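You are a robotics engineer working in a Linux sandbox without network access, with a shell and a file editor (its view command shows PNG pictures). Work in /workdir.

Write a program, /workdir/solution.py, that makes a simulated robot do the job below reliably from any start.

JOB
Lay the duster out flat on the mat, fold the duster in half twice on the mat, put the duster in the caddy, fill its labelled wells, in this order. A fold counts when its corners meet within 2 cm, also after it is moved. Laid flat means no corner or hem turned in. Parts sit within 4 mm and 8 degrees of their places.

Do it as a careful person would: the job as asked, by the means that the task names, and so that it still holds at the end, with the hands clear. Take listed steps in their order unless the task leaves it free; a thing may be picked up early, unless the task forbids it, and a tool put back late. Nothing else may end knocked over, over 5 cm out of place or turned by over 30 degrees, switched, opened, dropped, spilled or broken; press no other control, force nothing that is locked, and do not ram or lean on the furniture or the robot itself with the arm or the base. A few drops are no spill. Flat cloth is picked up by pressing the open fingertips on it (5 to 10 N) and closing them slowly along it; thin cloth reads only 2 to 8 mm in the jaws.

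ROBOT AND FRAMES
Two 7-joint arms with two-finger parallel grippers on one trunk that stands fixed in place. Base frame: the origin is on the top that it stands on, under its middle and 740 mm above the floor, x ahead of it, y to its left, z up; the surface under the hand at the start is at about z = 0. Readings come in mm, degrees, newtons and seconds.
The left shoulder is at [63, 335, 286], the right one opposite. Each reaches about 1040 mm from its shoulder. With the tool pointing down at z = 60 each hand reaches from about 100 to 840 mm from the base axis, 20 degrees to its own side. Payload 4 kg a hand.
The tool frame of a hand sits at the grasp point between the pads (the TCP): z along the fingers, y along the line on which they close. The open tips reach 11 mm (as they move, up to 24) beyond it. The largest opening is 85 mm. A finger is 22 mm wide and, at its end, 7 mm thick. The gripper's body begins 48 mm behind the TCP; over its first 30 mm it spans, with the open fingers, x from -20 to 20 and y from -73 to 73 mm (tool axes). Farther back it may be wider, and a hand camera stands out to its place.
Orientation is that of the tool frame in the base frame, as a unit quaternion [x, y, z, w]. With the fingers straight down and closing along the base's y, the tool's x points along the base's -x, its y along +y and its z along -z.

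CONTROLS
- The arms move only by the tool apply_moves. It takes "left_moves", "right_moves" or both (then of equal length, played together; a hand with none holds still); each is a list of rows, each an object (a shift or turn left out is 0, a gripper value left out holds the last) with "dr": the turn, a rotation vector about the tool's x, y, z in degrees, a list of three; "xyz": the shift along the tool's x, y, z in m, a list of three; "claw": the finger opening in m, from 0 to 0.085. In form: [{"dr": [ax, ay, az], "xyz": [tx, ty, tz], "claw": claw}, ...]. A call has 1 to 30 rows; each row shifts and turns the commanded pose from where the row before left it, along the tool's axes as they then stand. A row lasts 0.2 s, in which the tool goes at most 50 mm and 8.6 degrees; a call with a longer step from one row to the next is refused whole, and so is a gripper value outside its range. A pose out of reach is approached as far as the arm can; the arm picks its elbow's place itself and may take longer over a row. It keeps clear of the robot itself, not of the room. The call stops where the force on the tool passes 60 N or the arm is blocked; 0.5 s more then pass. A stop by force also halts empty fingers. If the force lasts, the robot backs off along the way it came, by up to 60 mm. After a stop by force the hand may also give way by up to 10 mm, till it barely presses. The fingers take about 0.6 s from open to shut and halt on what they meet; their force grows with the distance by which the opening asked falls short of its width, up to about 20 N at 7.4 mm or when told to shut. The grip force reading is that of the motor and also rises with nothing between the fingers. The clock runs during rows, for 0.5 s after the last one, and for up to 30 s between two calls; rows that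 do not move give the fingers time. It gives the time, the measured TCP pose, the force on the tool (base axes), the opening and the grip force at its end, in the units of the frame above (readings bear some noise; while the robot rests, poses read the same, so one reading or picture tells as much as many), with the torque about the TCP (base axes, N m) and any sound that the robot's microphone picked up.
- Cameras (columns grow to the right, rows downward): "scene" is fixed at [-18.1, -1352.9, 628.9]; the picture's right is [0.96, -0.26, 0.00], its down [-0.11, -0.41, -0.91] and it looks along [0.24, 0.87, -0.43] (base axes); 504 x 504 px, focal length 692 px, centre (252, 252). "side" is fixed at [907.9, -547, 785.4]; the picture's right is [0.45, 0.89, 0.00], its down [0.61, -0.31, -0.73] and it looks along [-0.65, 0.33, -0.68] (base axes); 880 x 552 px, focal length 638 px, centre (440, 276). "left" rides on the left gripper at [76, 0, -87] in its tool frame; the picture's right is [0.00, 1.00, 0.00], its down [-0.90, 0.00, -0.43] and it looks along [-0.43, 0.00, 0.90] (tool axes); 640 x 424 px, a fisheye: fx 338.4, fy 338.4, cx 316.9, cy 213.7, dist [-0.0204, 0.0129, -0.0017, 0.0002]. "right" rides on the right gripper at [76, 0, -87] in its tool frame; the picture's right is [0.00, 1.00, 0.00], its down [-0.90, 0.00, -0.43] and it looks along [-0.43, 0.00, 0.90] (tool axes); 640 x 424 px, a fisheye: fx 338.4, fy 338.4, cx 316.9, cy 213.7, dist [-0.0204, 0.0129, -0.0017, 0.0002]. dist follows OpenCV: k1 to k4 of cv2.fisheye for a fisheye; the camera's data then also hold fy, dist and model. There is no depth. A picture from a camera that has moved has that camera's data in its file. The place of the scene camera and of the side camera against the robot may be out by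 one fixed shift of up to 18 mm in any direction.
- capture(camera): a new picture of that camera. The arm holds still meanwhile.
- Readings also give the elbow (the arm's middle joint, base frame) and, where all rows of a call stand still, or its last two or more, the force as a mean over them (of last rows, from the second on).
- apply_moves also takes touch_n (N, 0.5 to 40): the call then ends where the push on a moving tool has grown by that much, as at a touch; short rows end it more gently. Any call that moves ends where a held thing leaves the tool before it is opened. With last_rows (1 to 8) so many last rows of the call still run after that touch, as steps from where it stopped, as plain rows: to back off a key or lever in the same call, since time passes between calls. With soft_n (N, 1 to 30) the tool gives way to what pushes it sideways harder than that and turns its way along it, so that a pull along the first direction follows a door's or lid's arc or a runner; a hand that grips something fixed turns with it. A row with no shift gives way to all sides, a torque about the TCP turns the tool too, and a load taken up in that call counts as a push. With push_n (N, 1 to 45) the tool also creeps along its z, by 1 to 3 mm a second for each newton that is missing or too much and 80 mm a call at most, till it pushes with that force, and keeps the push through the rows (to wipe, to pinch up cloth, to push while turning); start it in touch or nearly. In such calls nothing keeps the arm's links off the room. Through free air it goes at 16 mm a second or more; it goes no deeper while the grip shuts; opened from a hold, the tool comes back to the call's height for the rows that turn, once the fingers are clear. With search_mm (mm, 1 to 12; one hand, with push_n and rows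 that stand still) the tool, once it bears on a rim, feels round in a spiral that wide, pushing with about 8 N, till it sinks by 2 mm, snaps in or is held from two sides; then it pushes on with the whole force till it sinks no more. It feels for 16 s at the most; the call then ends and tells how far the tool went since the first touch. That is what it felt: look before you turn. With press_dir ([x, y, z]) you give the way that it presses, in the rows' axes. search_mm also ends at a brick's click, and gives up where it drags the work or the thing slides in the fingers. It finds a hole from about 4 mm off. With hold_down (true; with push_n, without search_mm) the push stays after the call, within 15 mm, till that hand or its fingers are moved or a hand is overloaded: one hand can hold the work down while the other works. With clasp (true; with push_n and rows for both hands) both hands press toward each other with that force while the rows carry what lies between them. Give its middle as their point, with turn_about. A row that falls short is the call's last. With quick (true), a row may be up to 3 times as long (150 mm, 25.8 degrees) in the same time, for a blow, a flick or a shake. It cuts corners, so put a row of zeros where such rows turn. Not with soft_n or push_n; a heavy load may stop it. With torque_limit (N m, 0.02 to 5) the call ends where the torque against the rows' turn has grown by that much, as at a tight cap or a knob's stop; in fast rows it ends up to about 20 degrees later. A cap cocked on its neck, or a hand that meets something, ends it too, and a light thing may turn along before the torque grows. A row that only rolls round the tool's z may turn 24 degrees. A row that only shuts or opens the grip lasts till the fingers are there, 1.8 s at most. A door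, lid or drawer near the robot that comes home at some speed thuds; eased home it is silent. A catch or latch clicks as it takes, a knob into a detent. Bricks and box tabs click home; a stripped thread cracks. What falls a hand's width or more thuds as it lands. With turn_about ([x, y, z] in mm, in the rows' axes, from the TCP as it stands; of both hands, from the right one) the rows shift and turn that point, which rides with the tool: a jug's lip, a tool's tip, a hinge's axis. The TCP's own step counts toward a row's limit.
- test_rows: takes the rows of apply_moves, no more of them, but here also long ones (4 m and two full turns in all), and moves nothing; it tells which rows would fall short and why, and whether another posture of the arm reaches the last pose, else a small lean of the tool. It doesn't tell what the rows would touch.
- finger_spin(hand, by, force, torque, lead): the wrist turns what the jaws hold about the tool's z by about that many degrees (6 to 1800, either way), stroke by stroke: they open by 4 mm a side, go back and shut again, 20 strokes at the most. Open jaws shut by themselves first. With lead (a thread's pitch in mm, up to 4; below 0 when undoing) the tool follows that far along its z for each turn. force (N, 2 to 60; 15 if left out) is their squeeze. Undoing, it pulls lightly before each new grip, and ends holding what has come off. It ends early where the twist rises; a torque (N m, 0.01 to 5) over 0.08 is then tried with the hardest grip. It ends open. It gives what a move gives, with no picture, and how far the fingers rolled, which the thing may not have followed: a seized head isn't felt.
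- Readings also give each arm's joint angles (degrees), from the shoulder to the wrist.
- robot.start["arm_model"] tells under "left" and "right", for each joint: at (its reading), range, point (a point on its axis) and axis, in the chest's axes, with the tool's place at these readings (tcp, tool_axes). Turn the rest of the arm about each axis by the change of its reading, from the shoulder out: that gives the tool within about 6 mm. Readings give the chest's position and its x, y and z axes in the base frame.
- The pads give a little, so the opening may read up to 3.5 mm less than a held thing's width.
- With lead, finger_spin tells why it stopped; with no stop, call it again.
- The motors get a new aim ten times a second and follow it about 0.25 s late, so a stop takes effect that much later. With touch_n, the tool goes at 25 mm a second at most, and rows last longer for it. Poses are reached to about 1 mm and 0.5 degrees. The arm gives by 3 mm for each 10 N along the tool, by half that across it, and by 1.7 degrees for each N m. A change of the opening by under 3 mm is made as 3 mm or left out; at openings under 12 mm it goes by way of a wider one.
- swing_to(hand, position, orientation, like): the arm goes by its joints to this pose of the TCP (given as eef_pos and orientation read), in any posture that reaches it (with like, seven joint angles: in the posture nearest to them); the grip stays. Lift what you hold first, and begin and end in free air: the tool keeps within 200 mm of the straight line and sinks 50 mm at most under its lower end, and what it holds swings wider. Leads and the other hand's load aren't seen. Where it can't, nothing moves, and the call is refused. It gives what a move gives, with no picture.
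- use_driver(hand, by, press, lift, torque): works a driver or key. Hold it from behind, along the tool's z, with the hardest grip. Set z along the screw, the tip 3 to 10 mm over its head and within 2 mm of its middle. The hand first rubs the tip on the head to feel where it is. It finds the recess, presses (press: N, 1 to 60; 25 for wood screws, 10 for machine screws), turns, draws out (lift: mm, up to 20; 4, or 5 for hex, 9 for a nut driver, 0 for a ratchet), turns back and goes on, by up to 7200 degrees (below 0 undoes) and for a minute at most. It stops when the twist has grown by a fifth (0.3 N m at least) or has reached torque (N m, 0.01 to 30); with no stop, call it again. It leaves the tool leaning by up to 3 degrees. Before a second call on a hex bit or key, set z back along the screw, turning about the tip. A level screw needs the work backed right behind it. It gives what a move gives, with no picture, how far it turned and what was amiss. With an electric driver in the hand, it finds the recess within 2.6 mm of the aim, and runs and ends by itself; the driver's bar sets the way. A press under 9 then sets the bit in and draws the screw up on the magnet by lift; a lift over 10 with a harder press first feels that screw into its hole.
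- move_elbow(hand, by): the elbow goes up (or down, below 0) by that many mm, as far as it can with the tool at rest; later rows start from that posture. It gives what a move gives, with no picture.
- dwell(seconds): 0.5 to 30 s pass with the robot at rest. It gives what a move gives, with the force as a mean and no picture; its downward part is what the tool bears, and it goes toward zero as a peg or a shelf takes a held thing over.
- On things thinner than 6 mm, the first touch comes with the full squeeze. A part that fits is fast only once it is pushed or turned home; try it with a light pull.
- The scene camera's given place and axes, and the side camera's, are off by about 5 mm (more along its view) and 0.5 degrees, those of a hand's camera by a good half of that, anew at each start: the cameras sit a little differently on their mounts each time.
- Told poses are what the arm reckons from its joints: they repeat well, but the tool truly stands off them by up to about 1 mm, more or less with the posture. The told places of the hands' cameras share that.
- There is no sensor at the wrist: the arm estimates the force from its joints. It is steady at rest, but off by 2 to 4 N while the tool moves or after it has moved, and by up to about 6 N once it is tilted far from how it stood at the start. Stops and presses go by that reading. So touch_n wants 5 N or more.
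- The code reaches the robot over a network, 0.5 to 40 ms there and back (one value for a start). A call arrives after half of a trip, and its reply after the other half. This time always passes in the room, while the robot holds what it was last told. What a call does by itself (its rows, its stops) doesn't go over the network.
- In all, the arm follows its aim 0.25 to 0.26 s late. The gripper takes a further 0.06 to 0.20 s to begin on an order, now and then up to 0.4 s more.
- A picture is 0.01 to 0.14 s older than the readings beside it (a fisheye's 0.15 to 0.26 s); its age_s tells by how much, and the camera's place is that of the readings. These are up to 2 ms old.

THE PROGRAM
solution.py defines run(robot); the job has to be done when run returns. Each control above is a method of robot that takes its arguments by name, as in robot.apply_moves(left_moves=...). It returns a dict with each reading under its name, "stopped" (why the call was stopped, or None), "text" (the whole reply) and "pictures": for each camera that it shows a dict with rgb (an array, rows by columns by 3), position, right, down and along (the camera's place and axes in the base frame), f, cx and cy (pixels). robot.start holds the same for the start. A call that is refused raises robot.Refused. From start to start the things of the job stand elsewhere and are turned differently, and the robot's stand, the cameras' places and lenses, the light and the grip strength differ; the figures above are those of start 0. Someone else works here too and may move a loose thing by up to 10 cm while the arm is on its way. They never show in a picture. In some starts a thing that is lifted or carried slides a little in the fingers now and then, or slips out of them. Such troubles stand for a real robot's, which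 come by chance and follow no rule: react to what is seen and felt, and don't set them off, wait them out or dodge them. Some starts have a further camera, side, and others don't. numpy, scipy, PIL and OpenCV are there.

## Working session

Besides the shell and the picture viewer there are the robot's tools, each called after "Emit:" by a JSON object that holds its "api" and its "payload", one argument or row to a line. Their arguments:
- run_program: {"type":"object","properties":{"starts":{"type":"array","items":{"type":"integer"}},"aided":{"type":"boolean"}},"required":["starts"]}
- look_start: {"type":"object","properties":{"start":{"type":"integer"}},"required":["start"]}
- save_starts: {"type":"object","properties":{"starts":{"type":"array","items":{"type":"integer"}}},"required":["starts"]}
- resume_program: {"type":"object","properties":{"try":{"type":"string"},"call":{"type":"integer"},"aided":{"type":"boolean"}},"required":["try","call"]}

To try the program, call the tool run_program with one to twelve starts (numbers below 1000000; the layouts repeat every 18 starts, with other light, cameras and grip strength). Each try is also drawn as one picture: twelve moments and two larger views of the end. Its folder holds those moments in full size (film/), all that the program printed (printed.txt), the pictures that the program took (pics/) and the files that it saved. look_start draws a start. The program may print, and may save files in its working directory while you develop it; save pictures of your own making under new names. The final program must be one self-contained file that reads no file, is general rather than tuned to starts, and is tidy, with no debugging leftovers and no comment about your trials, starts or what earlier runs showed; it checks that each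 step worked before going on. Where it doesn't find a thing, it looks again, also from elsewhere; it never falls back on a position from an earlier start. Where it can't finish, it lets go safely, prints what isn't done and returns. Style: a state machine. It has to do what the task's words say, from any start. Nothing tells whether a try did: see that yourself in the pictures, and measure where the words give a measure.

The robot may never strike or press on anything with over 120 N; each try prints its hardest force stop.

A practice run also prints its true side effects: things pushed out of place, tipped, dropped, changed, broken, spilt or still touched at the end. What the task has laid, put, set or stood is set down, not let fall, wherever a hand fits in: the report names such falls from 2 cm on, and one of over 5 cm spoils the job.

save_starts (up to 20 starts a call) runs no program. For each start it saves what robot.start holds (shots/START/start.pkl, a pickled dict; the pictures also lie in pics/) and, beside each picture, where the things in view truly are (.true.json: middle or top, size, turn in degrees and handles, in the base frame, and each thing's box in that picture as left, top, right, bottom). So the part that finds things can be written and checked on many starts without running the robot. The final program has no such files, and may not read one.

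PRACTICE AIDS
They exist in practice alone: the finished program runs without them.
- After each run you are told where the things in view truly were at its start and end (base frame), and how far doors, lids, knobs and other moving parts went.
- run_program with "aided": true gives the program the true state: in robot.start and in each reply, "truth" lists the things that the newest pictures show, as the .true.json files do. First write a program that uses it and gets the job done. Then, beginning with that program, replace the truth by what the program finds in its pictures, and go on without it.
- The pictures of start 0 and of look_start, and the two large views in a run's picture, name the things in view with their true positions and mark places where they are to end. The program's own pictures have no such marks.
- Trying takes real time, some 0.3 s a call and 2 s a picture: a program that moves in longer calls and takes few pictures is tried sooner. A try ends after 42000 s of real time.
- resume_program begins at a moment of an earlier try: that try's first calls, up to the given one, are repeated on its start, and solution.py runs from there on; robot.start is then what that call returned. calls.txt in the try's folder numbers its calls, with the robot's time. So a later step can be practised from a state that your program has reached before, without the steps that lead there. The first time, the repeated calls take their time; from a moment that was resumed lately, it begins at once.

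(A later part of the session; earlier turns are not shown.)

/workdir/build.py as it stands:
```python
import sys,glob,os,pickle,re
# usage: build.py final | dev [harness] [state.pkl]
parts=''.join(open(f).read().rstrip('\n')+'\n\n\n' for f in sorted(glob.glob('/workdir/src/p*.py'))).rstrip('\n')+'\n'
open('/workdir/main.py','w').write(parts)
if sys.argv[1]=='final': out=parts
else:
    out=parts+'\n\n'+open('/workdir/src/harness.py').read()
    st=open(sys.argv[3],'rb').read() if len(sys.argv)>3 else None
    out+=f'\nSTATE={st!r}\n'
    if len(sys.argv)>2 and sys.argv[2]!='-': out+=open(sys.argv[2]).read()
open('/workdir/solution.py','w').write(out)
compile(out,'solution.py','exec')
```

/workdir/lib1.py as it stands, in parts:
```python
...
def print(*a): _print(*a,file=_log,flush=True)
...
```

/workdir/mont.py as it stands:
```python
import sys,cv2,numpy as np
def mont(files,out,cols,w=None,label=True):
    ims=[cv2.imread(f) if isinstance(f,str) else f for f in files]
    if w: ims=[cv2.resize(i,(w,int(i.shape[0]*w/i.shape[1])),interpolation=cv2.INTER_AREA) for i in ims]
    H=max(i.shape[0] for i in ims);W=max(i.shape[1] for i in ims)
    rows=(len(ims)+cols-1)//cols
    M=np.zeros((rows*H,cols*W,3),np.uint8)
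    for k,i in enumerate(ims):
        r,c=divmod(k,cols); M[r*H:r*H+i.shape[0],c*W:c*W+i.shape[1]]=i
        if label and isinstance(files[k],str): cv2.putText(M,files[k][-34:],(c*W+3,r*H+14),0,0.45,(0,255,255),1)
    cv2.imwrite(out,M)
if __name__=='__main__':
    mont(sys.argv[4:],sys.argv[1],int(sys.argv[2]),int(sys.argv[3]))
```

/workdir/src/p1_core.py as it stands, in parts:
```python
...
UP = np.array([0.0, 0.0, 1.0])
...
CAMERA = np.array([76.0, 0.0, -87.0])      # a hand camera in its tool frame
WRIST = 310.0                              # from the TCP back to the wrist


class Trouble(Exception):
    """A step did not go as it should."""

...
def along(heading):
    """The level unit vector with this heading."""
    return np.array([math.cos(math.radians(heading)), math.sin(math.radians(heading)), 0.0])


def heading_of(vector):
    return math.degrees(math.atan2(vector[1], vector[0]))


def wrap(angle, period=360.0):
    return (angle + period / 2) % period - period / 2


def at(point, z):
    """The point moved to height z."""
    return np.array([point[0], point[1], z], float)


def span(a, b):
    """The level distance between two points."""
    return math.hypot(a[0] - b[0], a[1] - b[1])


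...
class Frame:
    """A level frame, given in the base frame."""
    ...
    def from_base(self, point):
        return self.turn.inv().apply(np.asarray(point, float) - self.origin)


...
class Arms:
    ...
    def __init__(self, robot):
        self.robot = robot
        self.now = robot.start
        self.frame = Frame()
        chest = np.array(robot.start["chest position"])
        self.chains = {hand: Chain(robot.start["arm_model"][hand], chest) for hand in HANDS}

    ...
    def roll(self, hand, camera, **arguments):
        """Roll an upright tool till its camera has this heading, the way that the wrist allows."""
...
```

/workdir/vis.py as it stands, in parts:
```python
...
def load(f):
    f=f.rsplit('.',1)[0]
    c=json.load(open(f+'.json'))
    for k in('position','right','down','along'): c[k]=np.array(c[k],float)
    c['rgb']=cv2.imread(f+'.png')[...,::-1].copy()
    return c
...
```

View /workdir/v/a.png

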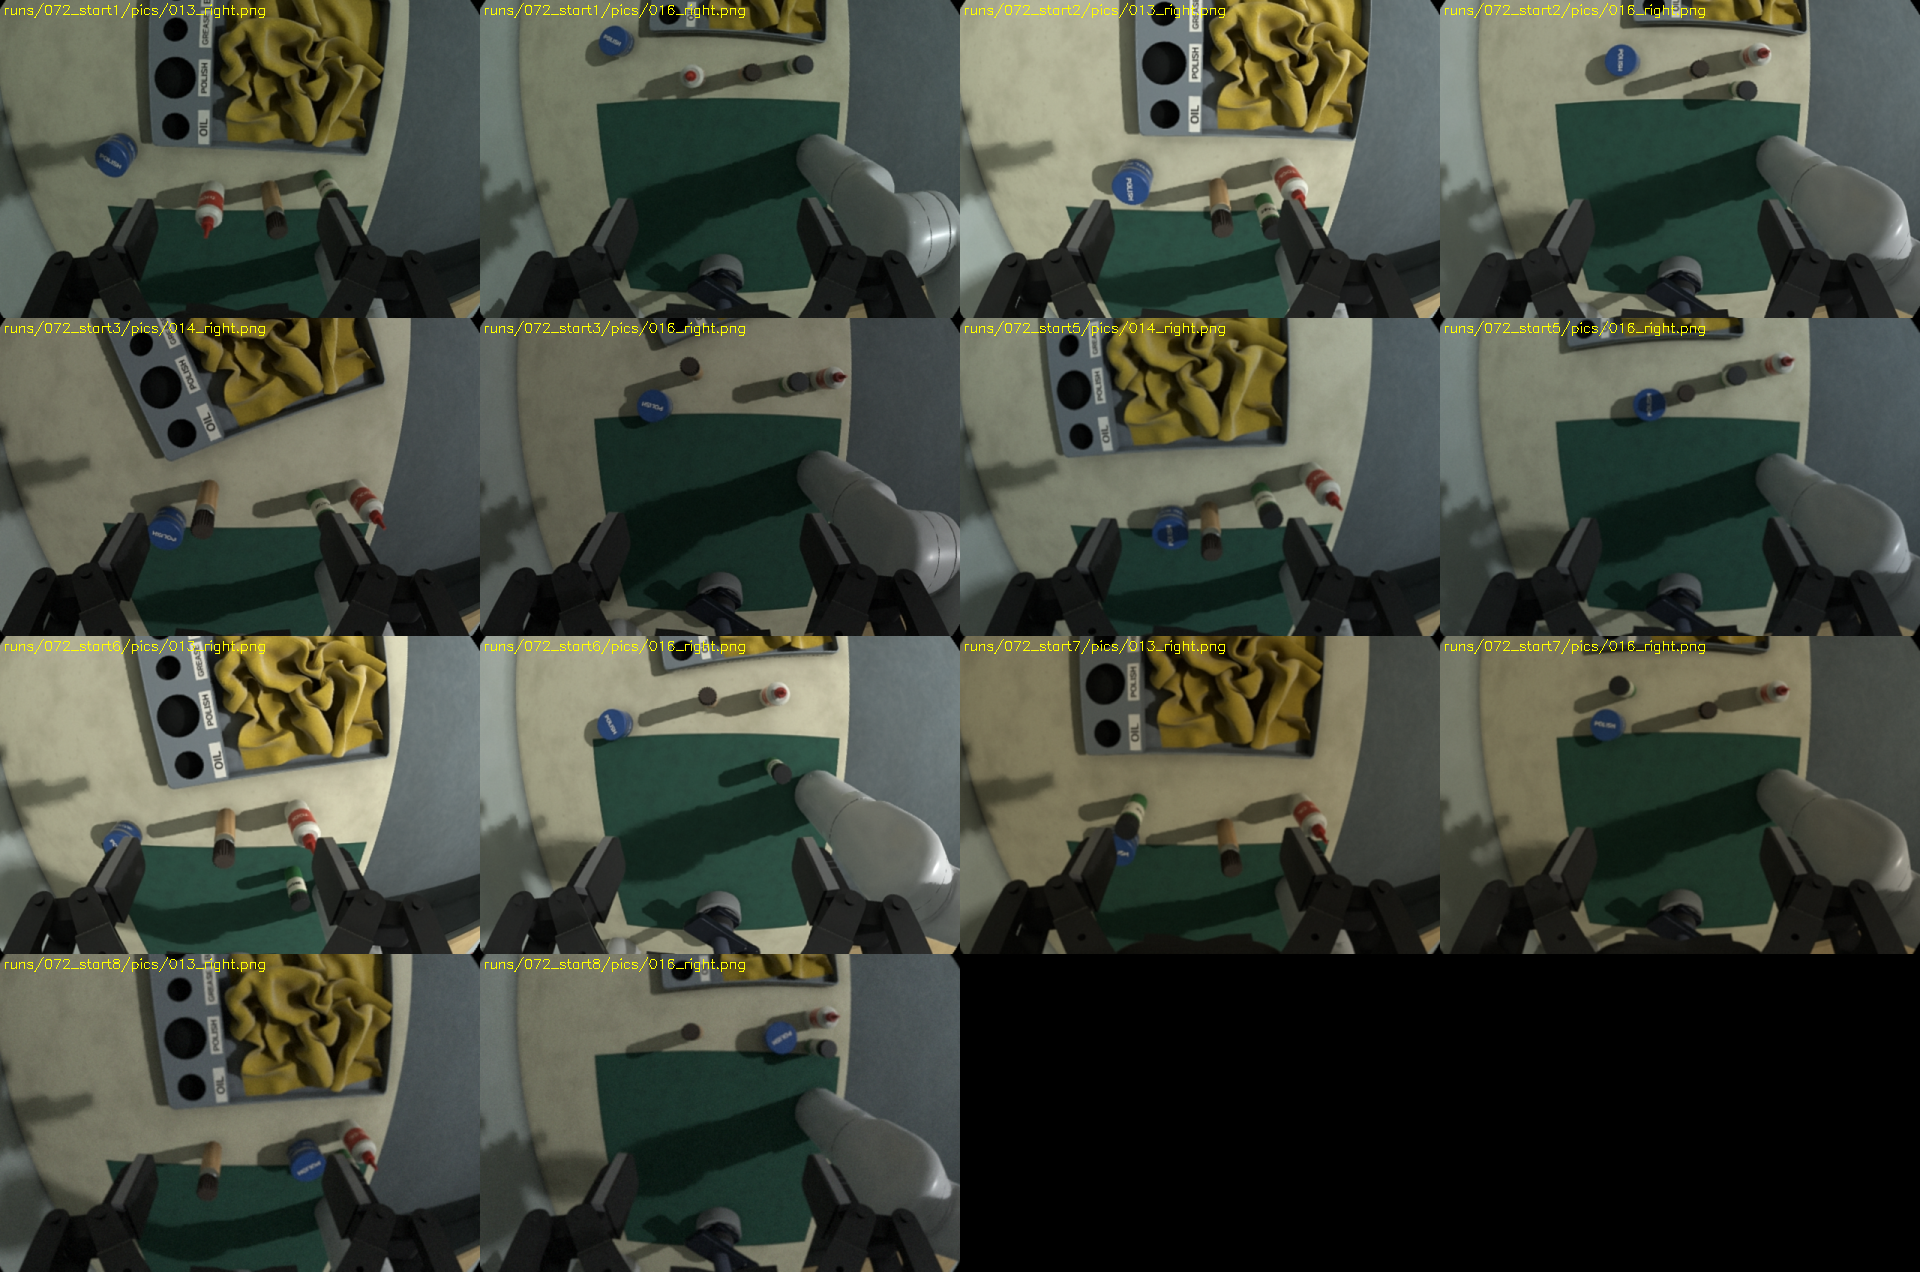

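```bash
cd /workdir/src; cat > p2_view.py <<'E'
# ---------------------------------------------------------------- pictures

class View:
    """A picture of a hand camera, placed in the work frame.

    mount is how the camera truly sits: a shift (mm) and a turn (degrees) in its own axes.
    white is the colour of the lit table, by which the colours are divided.
    """

    def __init__(self, picture, frame, mount=np.zeros(6), white=np.ones(3)):
        self.picture = picture
        told = Rotation.from_matrix(np.array([picture["right"], picture["down"], picture["along"]]).T)
        self.place = frame.from_base(picture["position"] + told.apply(mount[:3]))
        self.axes = (frame.turn.inv() * told * Rotation.from_rotvec(mount[3:], degrees=True)).as_matrix()
        self.focal = np.array([picture["f"], picture.get("fy", picture["f"])])
        self.centre = np.array([picture["cx"], picture["cy"]])
        self.white = np.asarray(white, np.float32)
        self._rgb = None

    @property
    def rgb(self):
        if self._rgb is None:
            self._rgb = cv2.GaussianBlur(np.asarray(self.picture["rgb"], np.float32), (0, 0), 0.7) / self.white
        return self._rgb

    def _radius(self, angle):
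        """How far from the centre, in focal lengths, a ray at this angle to the axis lands."""
        if self.picture.get("model") != "fisheye":
            return np.tan(np.minimum(angle, 1.4))
        return angle * np.polyval([*self.picture["dist"][::-1], 1.0], angle ** 2)

    def pixels(self, points):
        local = (np.asarray(points, float) - self.place) @ self.axes
        off = np.hypot(local[..., 0], local[..., 1]) + 1e-9
        scale = self._radius(np.arctan2(off, local[..., 2])) / off
        return self.centre + self.focal * local[..., :2] * scale[..., None]

    def rays(self, pixels):
        flat = (np.asarray(pixels, float) - self.centre) / self.focal
        off = np.linalg.norm(flat, axis=-1, keepdims=True) + 1e-12
        table = np.linspace(0, 1.4, 1400)
        angle = np.interp(off, self._radius(table), table)
        return np.concatenate([flat / off * np.sin(angle), np.cos(angle)], -1) @ self.axes.T

    def hits(self, pixels, z):
        """Where the rays through pixels meet the level z."""
        rays = self.rays(pixels)
        return self.place + rays * ((z - self.place[2]) / np.minimum(rays[..., 2:], -1e-3))

    def colours(self, points):
        """The colours at which points are seen; NaN outside the picture."""
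        pixels = self.pixels(points).astype(np.float32)
        grid = pixels.reshape(-1, pixels.shape[-2], 2)
        found = cv2.remap(self.rgb, grid, None, cv2.INTER_LINEAR, borderValue=(math.nan,) * 3)
        return found.reshape(*pixels.shape[:-1], 3)

    def aim(self, z=0.0):
        return self.hits(self.centre, z)


class Plan:
    """A square of a view redrawn as seen from straight above: rows along u, columns along v."""

    def __init__(self, view, middle, reach, z, pitch=1.0):
        self.pitch, self.z = pitch, z
        self.corner = np.array(middle[:2], float) - reach
        cells = np.arange(int(2 * reach / pitch))
        self.points = self.place(np.stack(np.meshgrid(cells, cells, indexing="ij"), -1))
        self.rgb = view.colours(self.points)
        self.seen = ~np.isnan(self.rgb[..., 0])
        self.rgb[~self.seen] = 0

    def place(self, cells):
        level = self.corner + np.asarray(cells, float) * self.pitch
        return np.concatenate([level, np.full((*level.shape[:-1], 1), self.z)], -1)

    def outlines(self, mask):
        """The outlines of the patches of a mask as (area, points), the largest first."""
        found = cv2.findContours(mask.astype(np.uint8), cv2.RETR_EXTERNAL, cv2.CHAIN_APPROX_NONE)[0]
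        return sorted(((cv2.contourArea(c) * self.pitch ** 2, self.place(c[:, 0, ::-1])) for c in found),
                      key=lambda patch: -patch[0])


def tidy(mask, size=3):
    disc = cv2.getStructuringElement(cv2.MORPH_ELLIPSE, (size, size))
    return cv2.morphologyEx(mask.astype(np.uint8), cv2.MORPH_OPEN, disc) > 0


def is_mat(rgb):
    red, green, blue = np.moveaxis(rgb, -1, 0)
    return (green > 1.35 * red + 0.02) & (blue < 1.45 * green) & (green < 0.7)


def is_cloth(rgb):
    red, green, blue = np.moveaxis(rgb, -1, 0)
    return (blue < 0.55 * green) & (red > 0.98 * green) & (red > 0.13)


def fit_line(points, tolerance=2.0):
    """The level line that most of the points lie on: a point of it, its direction, their share."""
    points = np.asarray(points, float)[:, :2]
    picks = points[np.linspace(0, len(points) - 1, min(len(points), 24)).astype(int)]
    best = np.ones(len(points), bool)
    count = 0
    for a, b in itertools.combinations(picks, 2):
        if span(a, b) > 8:
            near = np.abs((points - a) @ along(heading_of(b - a) + 90)[:2]) < tolerance
            if near.sum() > count:
                best, count = near, near.sum()
    middle = points[best].mean(0)
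    return at(middle, 0), at(np.linalg.svd(points[best] - middle, full_matrices=False)[2][0], 0), best.mean()


def crossing(one, other):
    (a, da, _), (b, db, _) = one, other
    return a + da * np.cross(b - a, db)[2] / np.cross(da, db)[2]


def fit_sides(outline):
    """Lines along the four sides of a four-sided outline, those facing about -v, +u, +v and -u."""
    middle, size, angle = cv2.minAreaRect(outline[:, :2].astype(np.float32))
    angle = wrap(angle, 90)
    normals = np.array([along(angle + turn) for turn in (-90, 0, 90, 180)])
    heights = outline @ normals.T
    depths = heights.max(0) - heights
    return [fit_line(outline[(depths.argmin(1) == side) & (depths[:, side] < 45)]) for side in range(4)]


def corners_of(sides):
    """The corners at (-u, -v), (+u, -v), (+u, +v) and (-u, +v)."""
    return np.array([crossing(sides[i - 1], sides[i]) for i in range(4)])


def find_mat(view):
    """The middle of the mat and the heading of an edge, or None."""
    plan = Plan(view, view.aim(), 600, MAT_TOP, 2.0)
    patches = [points for area, points in plan.outlines(tidy(is_mat(plan.rgb), 7)) if area > 20000]
    if not patches:
        return None
    sides = fit_sides(np.vstack(patches))
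    corners = corners_of(sides)
    edges = np.roll(corners, -1, 0) - corners
    lengths = np.linalg.norm(edges, axis=1)
    if lengths.min() < CLOTH or np.ptp(lengths) > 0.06 * lengths.max():
        return None
    first = heading_of(edges[0])
    return corners.mean(0), first + np.mean([wrap(heading_of(edge) - first, 90) for edge in edges])


# ---------------------------------------------------------------- the caddy

class Caddy:
    """Where the caddy stands: the middle of its tray and the heading of its row of wells."""

    TRAY = 112.0                 # half the tray's inner width
    FLOOR, TOP = 4.0, 26.0
    ROW = 159.0                  # the wells' row lies this far to the left of the tray's middle
    WELLS = {"oil": (-86.5, 38.0), "polish": (-22.3, 55.0), "grease": (39.4, 32.0), "brush": (91.0, 29.0)}

    def __init__(self, middle, heading):
        self.middle, self.heading = at(middle, 0), heading

    def place(self, ahead, left, z=0.0):
        return self.middle + along(self.heading) * ahead + along(self.heading + 90) * left + UP * z

    def local(self, points):
        return (points - self.middle) @ np.array([along(self.heading), along(self.heading + 90), UP]).T

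    def well(self, name):
        return self.place(self.WELLS[name][0], self.ROW, self.TOP)

    def distance(self, points):
        """The level distance of points from the caddy's outline, below 0 inside it."""
        over = np.abs(self.local(points)[..., :2] - [0, 39]) - [116, 155]
        return np.linalg.norm(np.maximum(over, 0), axis=-1) + np.minimum(over.max(-1), 0)

    @classmethod
    def through(cls, wells):
        """The caddy that has its wells, two at least, at the given places."""
        offsets = [cls.WELLS[name][0] for name in wells]
        row, start = np.polyfit(offsets, np.array(list(wells.values())), 1)
        heading = heading_of(row)
        start += (row - along(heading)) * np.mean(offsets)
        return cls(start - along(heading + 90) * cls.ROW, heading)


def trace_well(view, middle, diameter):
    """The middle of a dark round hole in the caddy's top near a point, or None."""
    spokes = np.array([along(angle) for angle in np.arange(0, 360, 6.0)])
    for width in (7.0, 2.5):
        radii = diameter / 2 + np.arange(-width, width + 0.1, 0.2)
        grey = view.colours(at(middle, Caddy.TOP) + spokes[:, None] * radii[:, None]).mean(-1)
        whole = ~np.isnan(grey).any(1)
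        rise = ndimage.gaussian_filter1d(np.sqrt(np.nan_to_num(grey)), 3, axis=1, order=1, mode="nearest")
        peak = np.maximum(rise - 0.6 * rise.max(1, keepdims=True), 0) + 1e-12
        edge = peak @ radii / peak.sum(1)
        good = whole & (grey[:, 0] < 0.6 * grey[:, -1])
        for tolerance in (3.0, 1.5, 0.7, 0.5):
            if good.sum() < 0.55 * len(spokes):
                return None
            terms = np.c_[spokes[:, :2], np.ones(len(spokes))]
            fit = np.linalg.lstsq(terms[good], edge[good], rcond=None)[0]
            good &= np.abs(terms @ fit - edge) < tolerance + 0.03 * span(fit, (0, 0)) ** 2
        middle = at(middle[:2] + fit[:2], Caddy.TOP)
    return middle if abs(2 * fit[2] - diameter) < 3.5 else None


def trace_wells(view, caddy):
    traced = {name: trace_well(view, caddy.well(name), size) for name, (_, size) in Caddy.WELLS.items()}
    return {name: middle for name, middle in traced.items() if middle is not None}


def find_wells(view, least=3):
    """The middles of the open wells by name; empty where fewer than least are seen."""
    plan = Plan(view, view.aim(Caddy.TOP), 450, Caddy.TOP)
    grey = plan.rgb.mean(-1)
    around = cv2.morphologyEx(grey, cv2.MORPH_CLOSE, np.ones((65, 65), np.uint8))
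    holes = []
    for share in (0.25, 0.4, 0.55):
        for area, points in plan.outlines(tidy(plan.seen & (grey < share * around), 9)):
            middle, radius = cv2.minEnclosingCircle(points[:, :2].astype(np.float32))
            if 11 < radius < 32 and area > 0.75 * math.pi * radius ** 2:
                if all(span(middle, other) > 8 for other, _ in holes):
                    holes.append((at(middle, Caddy.TOP), 2 * radius))
    best = {}
    for pair in itertools.permutations(holes, 2):
        for names in itertools.combinations(Caddy.WELLS, 2):
            offsets, sizes = zip(*(Caddy.WELLS[name] for name in names))
            if (abs(span(pair[0][0], pair[1][0]) - (offsets[1] - offsets[0])) < 5
                    and all(abs(hole[1] - size) < 4.5 for hole, size in zip(pair, sizes))):
                traced = trace_wells(view, Caddy.through({n: hole[0] for n, hole in zip(names, pair)}))
                if len(traced) > len(best):
                    best = traced
    return best if len(best) >= least else {}


def calibrate(pictures, frame):
    """How the camera sits on its mount, from the wells seen from several sides, and the misfit in mm."""
    sightings = []
    for picture in pictures:
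        view = View(picture, frame)
        wells = find_wells(view)
        if wells:
            sightings.append((picture, list(wells), view.pixels(list(wells.values()))))
            caddy = Caddy.through(wells)
    if len(sightings) < 3:
        return np.zeros(6), math.inf

    def misses(unknown):
        moved = Caddy(caddy.middle[:2] + unknown[6:8], caddy.heading + unknown[8])
        found = [View(picture, frame, unknown[:6]).hits(pixels, Caddy.TOP) - [moved.well(n) for n in names]
                 for picture, names, pixels in sightings]
        return np.r_[np.vstack(found)[:, :2].ravel(), unknown[:6] * [0.15, 0.15, 0.1, 1, 1, 1]]

    best = optimize.least_squares(misses, np.zeros(9))
    return best.x[:6], math.sqrt(np.mean(best.fun[:-6] ** 2))


def table_colour(views, caddy):
    """The colour of the lit table behind the wells."""
    grid = np.array([[caddy.place(ahead, left) for ahead in range(-110, 111, 5)] for left in range(215, 300, 5)])
    colours = np.vstack([view.colours(grid).reshape(-1, 3) for view in views])
    colours = colours[~np.isnan(colours[:, 0])]
    light = colours.sum(1)
    low, high = np.percentile(light, [70, 90])
    return np.median(colours[(light >= low) & (light <= high)], 0)
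E
python - <<'E'
import re
s=open('p1_core.py').read()
s=s.replace('''to the wrist

''','''to the wrist
MAT_TOP = 2.0
CLOTH = 360.0                              # the duster's side

''',1)
open('p1_core.py','w').write(s)
E
cd ..; python build.py final; cat > tl.py <<'E'
import json,glob,sys,time
from main import *
import main
from mont import mont
np.set_printoptions(precision=2,suppress=True,linewidth=200)
UV=Frame((110,-103,0),-45)
def pic(f):
    f=f.rsplit('.',1)[0]; c=json.load(open(f+'.json')); c['rgb']=cv2.imread(f+'.png')[...,::-1].copy(); return c
def pics(D,cam='right'): return [pic(f) for f in sorted(glob.glob(D+f'/pics/*_{cam}.png'))]
def truth(s):
    th={}
    for f in glob.glob(f'/workdir/shots/{s%18}/pics/*.true.json'):
        for t in json.load(open(f))['things']: th[t['name']+('_top' if 'top' in t else '')]=t
    return th
NAMES={'oil':'tool oil dropper','polish':'polish tin','grease':'grease stick','brush':'round brush'}
def show(rgb,g=200): return np.ascontiguousarray(np.clip(np.nan_to_num(rgb[...,::-1])*g,0,255).astype(np.uint8))
E
cat > t2.py <<'E'
from tl import *
for s in (0,1,2,3,5,6,7,8):
    P=pics(f'runs/072_start{s}'); t0=time.time()
    n=[len(find_wells(View(p,UV))) for p in P]
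    m,r=calibrate(P[:5],UV)
    V=[View(p,UV,m) for p in P]
    W=[find_wells(v) for v in V[:5]]
    c=Caddy.through(W[1]); white=table_colour(V[1:4],c)
    th=truth(s)
    print(s,n,m,round(r,2),c.middle-UV.from_base(th['caddy_top']['top']),round(c.heading-((th['caddy_top']['yaw']+90)%90-45),1),white,round(time.time()-t0,1))
    print('   ',[np.round(np.array([c.local(w[k])[:2]-[Caddy.WELLS[k][0],159] for k in w]).ravel(),1).tolist() for w in W if w][1:4])
    print('   mat',[find_mat(View(p,UV,m,white)) for p in P[5:7]])
E
python t2.py
```

```text
0 [4, 4, 4, 4, 3, 0, 0] [ 1.48 -1.6  -2.14 -0.38 -0.46 -0.17] 0.35 [-0.44  0.31 -4.  ] -0.4 [135.53 130.85 101.03] 2.4
    [[-0.2, 0.0, 0.1, -0.0, 0.1, 0.0, 0.1, -0.0], [0.8, 0.1, 1.0, 0.0, 0.5, -0.1, 0.1, -0.2], [-0.2, 0.0, 0.2, 0.1, -0.1, -0.1, -0.4, -0.1]]
   mat [(array([-2.56,  2.  ,  0.  ]), np.float64(0.0754900170695368)), (array([-2.73,  0.96,  0.  ]), np.float64(-0.10054705444731349))]
1 [4, 4, 4, 4, 3, 0, 0] [-0.2  -0.79 -6.45 -0.22  0.07  0.43] 0.29 [-2.16 -1.11 -4.  ] -0.1 [128.45 133.43 110.62] 2.1
    [[-0.2, 0.0, 0.3, -0.1, 0.1, 0.0, -0.2, 0.0], [-0.3, -0.2, -0.2, -0.1, -0.6, -0.2, -1.1, -0.2], [-0.2, -0.2, 0.1, -0.0, 0.1, -0.2, 0.2, -0.1]]
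   mat [(array([-1.99, -1.28,  0.  ]), np.float64(-0.2830132637371062)), (array([-1.93, -1.13,  0.  ]), np.float64(-0.2423231845263874))]
2 [4, 4, 4, 4, 3, 0, 0] [ 1.16 -0.22 -2.52  0.07  0.03  0.05] 0.3 [-1.51 -0.9  -4.  ] 0.2 [169.03 168.95 143.93] 2.5
    [[-0.0, 0.0, 0.3, -0.1, -0.0, 0.0, -0.2, 0.0], [0.0, 0.4, 0.1, 0.4, -0.5, 0.3, -1.0, 0.3], [-0.1, -0.1, 0.2, 0.0, 0.0, -0.1, -0.1, -0.1]]
   mat [(array([-0.03, -0.64,  0.  ]), np.float64(-0.12642700690825992)), (array([-1.78, -0.79,  0.  ]), np.float64(-0.17876982091046312))]
3 [4, 4, 4, 4, 3, 0, 0] [ 1.68  2.89  2.54 -0.07  0.15 -0.  ] 0.25 [-1.63 -1.33 -4.  ] -0.4 [118.78 117.62  99.11] 2.4
    [[-0.2, 0.0, 0.2, 0.0, 0.1, -0.0, -0.1, 0.0], [0.2, -0.1, 0.4, 0.0, -0.1, -0.1, -0.6, -0.1], [-0.2, -0.1, 0.3, 0.1, 0.1, -0.0, 0.0, 0.1]]
   mat [(array([-1.37, -0.65,  0.  ]), np.float64(-0.05938807976962715)), (array([-1.53, -0.71,  0.  ]), np.float64(-0.2213835163226989))]
5 [0, 4, 4, 4, 0, 0, 0] [-0.94 -0.93 -4.25 -0.11 -0.26 -0.09] 0.19 [-0.05 -0.04 -4.  ] 0.3 [124.3  128.31 110.22] 2.1
    [[0.3, 0.1, 0.4, 0.0, -0.1, -0.1, -0.6, -0.3], [-0.3, 0.1, 0.1, 0.2, 0.1, -0.2, -0.1, -0.1], [-0.5, 0.9, -0.4, 0.7, -1.0, 0.8]]
   mat [(array([-1.49, -0.07,  0.  ]), np.float64(0.11343230369684712)), (array([-1.45, -0.75,  0.  ]), np.float64(0.04751581054911497))]
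6 [4, 4, 4, 4, 3, 0, 0] [ 5.49 -0.42  1.68 -0.11  0.11  0.13] 0.35 [-0.83  0.49 -4.  ] 0.2 [179.89 177.28 149.87] 2.2
    [[0.1, 0.0, 0.3, -0.1, -0.1, 0.0, -0.3, 0.0], [0.3, 0.5, 0.3, 0.4, -0.3, 0.3, -0.9, 0.1], [0.1, -0.2, 0.5, -0.1, 0.1, -0.3, -0.1, -0.3]]
   mat [None, (array([-0.72,  1.67,  0.  ]), np.float64(-0.026868664595373126))]
7 [0, 4, 4, 4, 0, 0, 0] [ 0.3   3.59 -4.11 -0.22  0.03  0.  ] 0.18 [-1.27  0.81 -4.  ] -0.1 [134.81 128.52  97.9 ] 2.1
    [[0.2, 0.1, 0.4, 0.1, -0.2, -0.0, -0.6, -0.0], [-0.3, 0.0, 0.1, 0.2, 0.1, -0.0, 0.1, -0.0]]
   mat [(array([-2.19, -0.57,  0.  ]), np.float64(0.26748466368524154)), (array([ 1.93, -1.09,  0.  ]), np.float64(0.5387052743315585))]
8 [0, 4, 0, 4, 3, 0, 0] [-1.78 -1.81 -1.89 -0.54  0.26  0.15] 0.17 [-2.69 -0.4  -4.  ] -0.8 [135.36 134.73 114.36] 2.2
    [[-0.5, -0.3, -0.4, -0.3, -0.9, -0.2, -1.4, -0.2], [0.0, -0.3, 0.3, 0.0, 0.2, -0.1, -0.0, -0.1], [0.3, 0.0, 0.4, 0.1, -0.1, 0.2]]
   mat [(array([-3.21,  1.76,  0.  ]), np.float64(-0.40715068982295904)), (array([-3.23,  0.41,  0.  ]), np.float64(-0.49865469129670864))]
```

```bash
cd /workdir; cat > t3.py <<'E'
from tl import *
S=[]
for s in (0,1,2,3,5,6,7,8):
    P=pics(f'runs/072_start{s}')[:5]; obs=[]
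    for p in P:
        v=View(p,UV); w=find_wells(v)
        if w: obs.append((p,list(w),v.pixels(list(w.values())))); c=Caddy.through(w)
    S.append((obs,c))
N=list(Caddy.WELLS)
def res(x):
    off=dict(zip(N,[-x[0],x[1],x[2],x[0]+4.5])); z=x[3]; out=[]
    for k,(obs,c) in enumerate(S):
        y=x[4+9*k:13+9*k]; cc=Caddy(c.middle[:2]+y[6:8],c.heading+y[8])
        for p,names,px in obs:
            out.append((View(p,UV,y[:6]).hits(px,z)-[cc.place(off[n],159) for n in names])[:,:2].ravel())
        out.append(y[:6]*[.05,.05,.05,.5,.5,.5])
    return np.concatenate(out)
r=optimize.least_squares(res,np.r_[86.5,-22.3,39.4,26,np.zeros(72)])
print(r.x[:4],np.sqrt(np.mean(r.fun**2))); print(r.x[4:].reshape(8,9)[:,:6])
P=pics('runs/072_start8'); v=View(P[2],UV); pl=Plan(v,v.aim(26),300,26); a=show(pl.rgb,1.5)
P=pics('runs/072_start6'); v=View(P[5],UV,white=[180,177,150]); pl=Plan(v,v.aim(),600,2,2); b=show(pl.rgb); m=tidy(is_mat(pl.rgb),7); c=b.copy(); c[m]=255
mont([a,b,c],'v/a.png',3)
E
python t3.py
```

```text
[ 85.85 -21.79  39.25  24.57] 0.1658310687579007
[[ 1.15 -2.15  0.19 -0.32 -0.39 -0.15]
 [-0.38 -1.27 -3.76 -0.15  0.1   0.5 ]
 [ 0.89 -0.55  0.09  0.18  0.09  0.09]
 [ 1.44  2.34  5.1  -0.01  0.2   0.04]
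 [-0.92 -1.37 -1.21 -0.04 -0.26 -0.11]
 [ 4.97 -0.99  4.12 -0.05  0.22  0.16]
 [ 0.32  3.18 -1.06 -0.12  0.02  0.01]
 [-1.36 -2.02  0.9  -0.39  0.14  0.17]]
```

View /workdir/v/a.png

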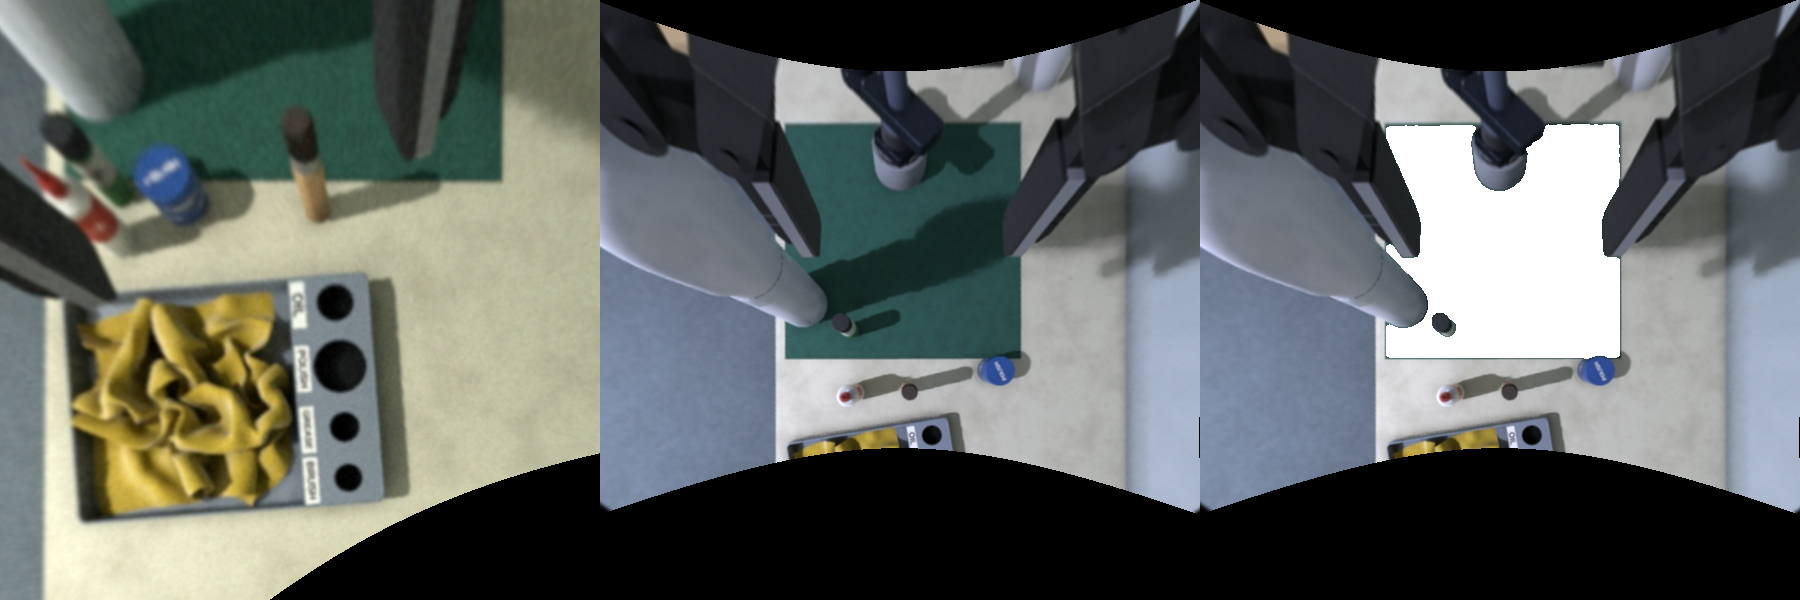

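```bash
cd /workdir; python - <<'E'
s=open('src/p2_view.py').read()
s=s.replace('def fit_sides(outline):','def fit_sides(outline, depth):').replace('(depths[:, side] < 45)','(depths[:, side] < depth)')
s=s.replace('sides = fit_sides(np.vstack(patches))','sides = fit_sides(np.vstack(patches), 10)')
s=s.replace('''    middle, size, angle = cv2.minAreaRect(outline[:, :2].astype(np.float32))
    angle = wrap(angle, 90)
''','''    angle = wrap(cv2.minAreaRect(outline[:, :2].astype(np.float32))[2], 90)
''')
s=s.replace('{"oil": (-86.5, 38.0), "polish": (-22.3, 55.0), "grease": (39.4, 32.0), "brush": (91.0, 29.0)}','{"oil": (-85.8, 38.0), "polish": (-21.8, 55.0), "grease": (39.2, 32.0), "brush": (90.4, 29.0)}')
s=s.replace('(0.25, 0.4, 0.55)','(0.55, 0.4, 0.25)').replace('size) < 4.5','size) < 6')
s=s.replace('''    for width in (7.0, 2.5):''','''    pixel = max(0.5, np.linalg.norm(view.place - middle) / view.focal[0])
    for width in (7.0, 2 + 1.5 * pixel):''').replace('(3.0, 1.5, 0.7, 0.5)','(3.0, 2 * pixel, 1.4 * pixel, pixel)')
open('src/p2_view.py','w').write(s)
E
python build.py final; python t2.py | cut -c1-200; cat > t4.py <<'E'
from tl import *
import pickle
CAL={}
ims=[]
for s in (0,1,2,3,5,6,7,8):
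    P=pics(f'runs/072_start{s}'); m,r=calibrate(P[:5],UV)
    V=[View(p,UV,m) for p in P]; c=Caddy.through(find_wells(V[1])); white=table_colour(V[1:4],c); CAL[s]=(m,white)
    th=truth(s); v=View(P[4],UV,m,white)
    for n,N in NAMES.items():
        p=at(UV.from_base(th[N]['centre']),0); d=at(v.place-p,0); d/=np.linalg.norm(d); e=np.cross(UP,d); r=th[N]['size'][0]/2
        x=np.arange(-35,35,.5); z=np.arange(125,-10,-.5)
        dep=np.sqrt(np.maximum(r*r-x*x,0))
        G=p+x[None,:,None]*e+dep[None,:,None]*d+z[:,None,None]*UP
        ims.append(show(v.colours(G)))
pickle.dump(CAL,open('cal.pkl','wb'))
mont([ims[4*k+j] for j in range(4) for k in range(8)],'v/a.png',8)
E
python t4.py
```

```text
0 [4, 4, 4, 4, 3, 0, 0] [ 1.06 -1.48 -1.02 -0.31 -0.37 -0.14] 0.34 [-0.61  0.24 -4.  ] -0.5 [135.55 130.88 101.07] 2.4
    [[-0.4, 0.0, -0.2, -0.0, 0.2, 0.0, 0.3, -0.0], [0.6, -0.0, 0.8, -0.1, 0.8, -0.2, 0.7, -0.3], [-0.4, 0.1, -0.2, 0.2, -0.1, -0.0, -0.2, 0.1]]
   mat [(array([-1.43,  1.05,  0.  ]), np.float64(-0.025826381739675126)), (array([-2.31,  0.73,  0.  ]), np.float64(-0.10414342986816269))]
1 [0, 4, 0, 4, 0, 0, 0] [0. 0. 0. 0. 0. 0.] inf [-0.81 -0.69 -4.  ] 0.3 [128.51 133.57 110.67] 2.3
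    [[1.2, -1.1, 0.0, -1.0, -1.1, -1.1, -2.3, -1.1]]
   mat [(array([ 1.63, -1.35,  0.  ]), np.float64(0.20220229090019132)), (array([ 0.08, -0.12,  0.  ]), np.float64(0.03272958984445634))]
2 [4, 4, 4, 4, 3, 0, 0] [ 0.84  0.02 -1.16  0.17  0.11  0.08] 0.13 [-1.72 -0.95 -4.  ] 0.1 [169.13 168.83 143.89] 2.4
    [[-0.1, 0.0, 0.1, -0.1, 0.1, 0.0, -0.1, 0.0], [0.1, 0.3, 0.0, 0.3, -0.1, 0.3, -0.4, 0.3], [-0.0, -0.0, -0.0, 0.2, 0.1, 0.0, 0.1, 0.1]]
   mat [(array([ 1.36, -0.67,  0.  ]), np.float64(-0.1320577273163127)), (array([-0.78, -0.99,  0.  ]), np.float64(-0.08500137176051))]
3 [4, 4, 4, 4, 3, 0, 0] [ 1.44  2.89  3.82 -0.03  0.19  0.04] 0.11 [-1.8  -1.43 -4.  ] -0.5 [118.61 117.46  98.95] 2.3
    [[-0.2, 0.0, 0.0, 0.0, 0.2, -0.0, 0.0, 0.0], [-0.1, -0.1, 0.0, -0.0, 0.0, -0.1, -0.3, -0.1], [-0.2, -0.1, -0.1, 0.2, 0.1, 0.0, 0.2, 0.2]]
   mat [(array([-0.94, -0.89,  0.  ]), np.float64(-0.28924390983290293)), (array([-0.81, -1.01,  0.  ]), np.float64(-0.18344512530488333))]
5 [0, 4, 0, 4, 0, 0, 0] [0. 0. 0. 0. 0. 0.] inf [-2.49  0.72 -4.  ] 0.2 [124.64 128.61 110.61] 2.3
    [[4.8, -1.6, 4.1, -1.5, 3.7, -1.9, 3.2, -1.8]]
   mat [(array([ 0.21, -3.81,  0.  ]), np.float64(0.03576142661490867)), (array([ 1.03, -3.13,  0.  ]), np.float64(-0.06892138251642822))]
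6 [4, 4, 4, 4, 3, 0, 0] [ 4.9  -0.39  2.87 -0.06  0.24  0.15] 0.13 [-0.96  0.4  -4.  ] 0.2 [179.91 177.34 149.89] 2.5
    [[0.1, 0.0, 0.1, -0.1, 0.0, 0.0, -0.2, 0.0], [0.1, 0.4, 0.1, 0.2, -0.0, 0.2, -0.4, 0.0], [0.0, -0.0, 0.1, 0.1, 0.1, -0.1, 0.0, -0.1]]
   mat [(array([0.67, 0.89, 0.  ]), np.float64(0.03417150430759753)), (array([0.68, 0.98, 0.  ]), np.float64(-0.08135224657662349))]
7 [0, 3, 0, 4, 0, 0, 0] [0. 0. 0. 0. 0. 0.] inf [-1.36 -3.44 -4.  ] -0.1 [134.82 128.43  97.93] 2.5
    [[1.0, 8.5, -0.1, 8.7, -1.2, 8.5, -2.2, 8.5]]
   mat [(array([ 5.64, -0.21,  0.  ]), np.float64(0.2181245796554735)), (array([6.16, 2.4 , 0.  ]), np.float64(0.35836133239165885))]
8 [0, 4, 0, 4, 0, 0, 0] [0. 0. 0. 0. 0. 0.] inf [-3.09 -0.5  -4.  ] -0.6 [135.39 134.82 114.27] 2.5
    [[1.5, -0.2, 1.6, 0.2, 1.6, -0.0, 1.2, 0.1]]
   mat [(array([1.96, 2.63, 0.  ]), np.float64(-0.21129284283949096)), (array([0.23, 2.91, 0.  ]), np.float64(-0.2883442270821741))]
```

View /workdir/v/a.png

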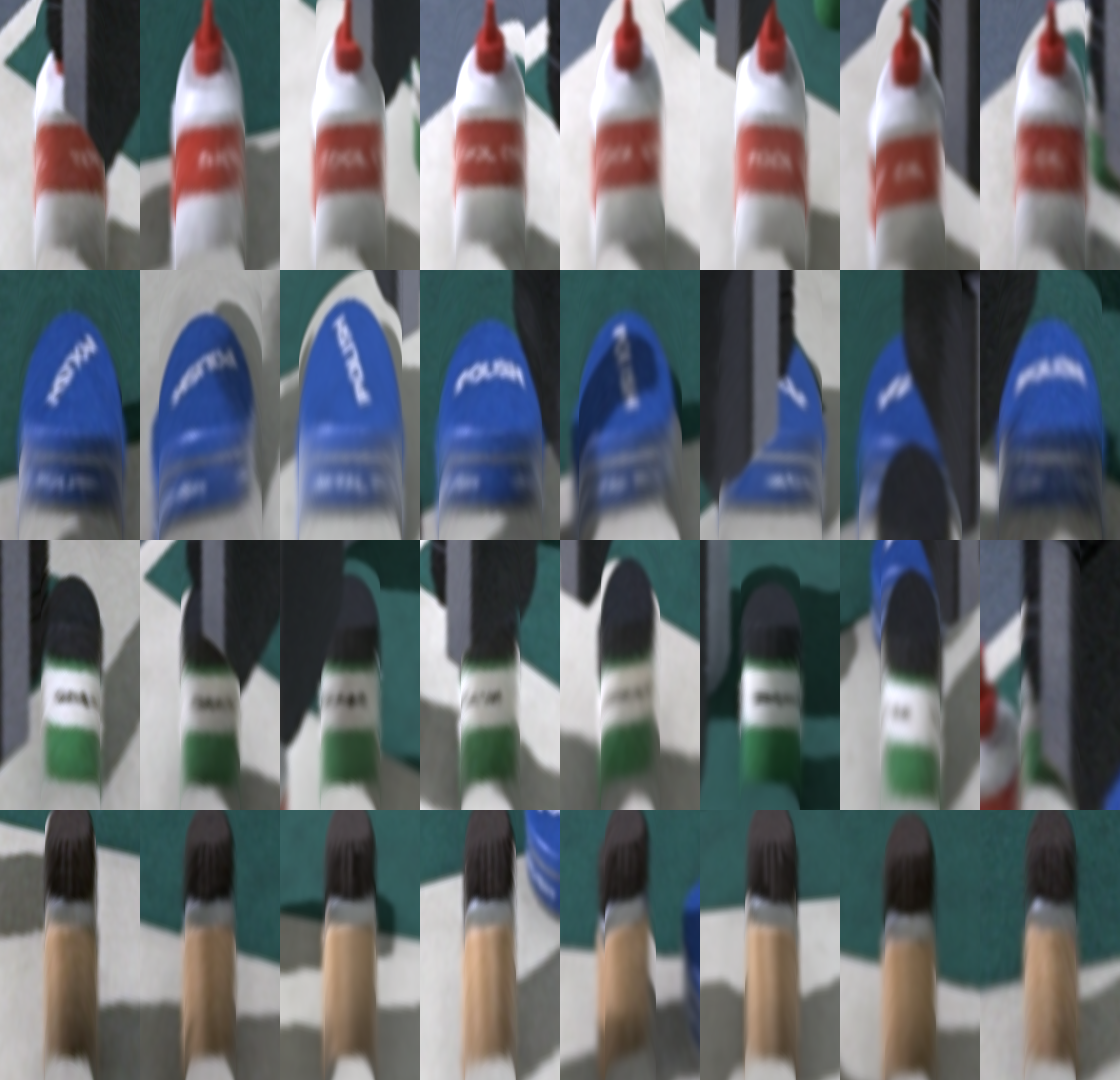

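```bash
cd /workdir; cat > t5.py <<'E'
from tl import *
import inspect
src=inspect.getsource(trace_well).replace("            if good.sum() <","            print(good.sum(),end=' ')\n            if good.sum() <").replace("    return middle if","    print('dia',2*fit[2])\n    return middle if")
exec(src)
ims=[]
for s in (1,5,7,8):
    P=pics(f'runs/072_start{s}'); v=View(P[2],UV); c=Caddy.through(find_wells(View(P[3],UV)))
    for n,(o,d) in Caddy.WELLS.items(): print(s,n,trace_well(v,c.well(n),d))
    plan=Plan(v,c.well('polish'),150,26); grey=plan.rgb.mean(-1)
    around = cv2.morphologyEx(grey, cv2.MORPH_CLOSE, np.ones((65, 65), np.uint8))
    ims+= [show(plan.rgb,1.5)]+[show(np.dstack([tidy(grey<sh*around,9)]*3)*1.) for sh in(.55,.4,.25)]
mont(ims,'v/a.png',4)
E
python t5.py
```

```text
60 60 60 60 60 60 60 60 dia 34.827800153618874
1 oil [384.01  80.21  26.  ]
60 60 60 60 60 60 60 60 dia 51.13865621344089
1 polish None
60 60 60 60 60 60 60 60 dia 28.253662923155876
1 grease None
60 60 60 60 60 60 60 60 dia 26.20375263014881
1 brush [557.66  71.76  26.  ]
60 60 60 60 60 60 60 60 dia 34.49797472154142
5 oil None
60 60 60 60 60 60 60 60 dia 51.08405891103154
5 polish None
60 60 60 60 60 60 60 60 dia 27.945494186743794
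5 grease None
60 60 60 60 60 60 60 60 dia 25.72103422787818
5 brush [575.75 165.66  26.  ]
60 60 60 60 60 60 60 60 dia 34.46692752496802
7 oil None
60 60 60 60 60 60 60 60 dia 50.897293737200776
7 polish None
60 60 60 60 60 60 60 60 dia 27.845490990275255
7 grease None
60 60 60 60 60 60 60 60 dia 25.652880644903064
7 brush [599.87 113.84  26.  ]
60 60 60 60 60 60 60 60 dia 34.40044649443605
8 oil None
60 60 60 60 60 60 60 60 dia 51.191137176307436
8 polish None
60 60 60 60 60 60 60 60 dia 27.90314883711597
8 grease None
60 60 60 60 60 60 60 60 dia 25.58912968597597
8 brush [550.19  73.97  26.  ]
```

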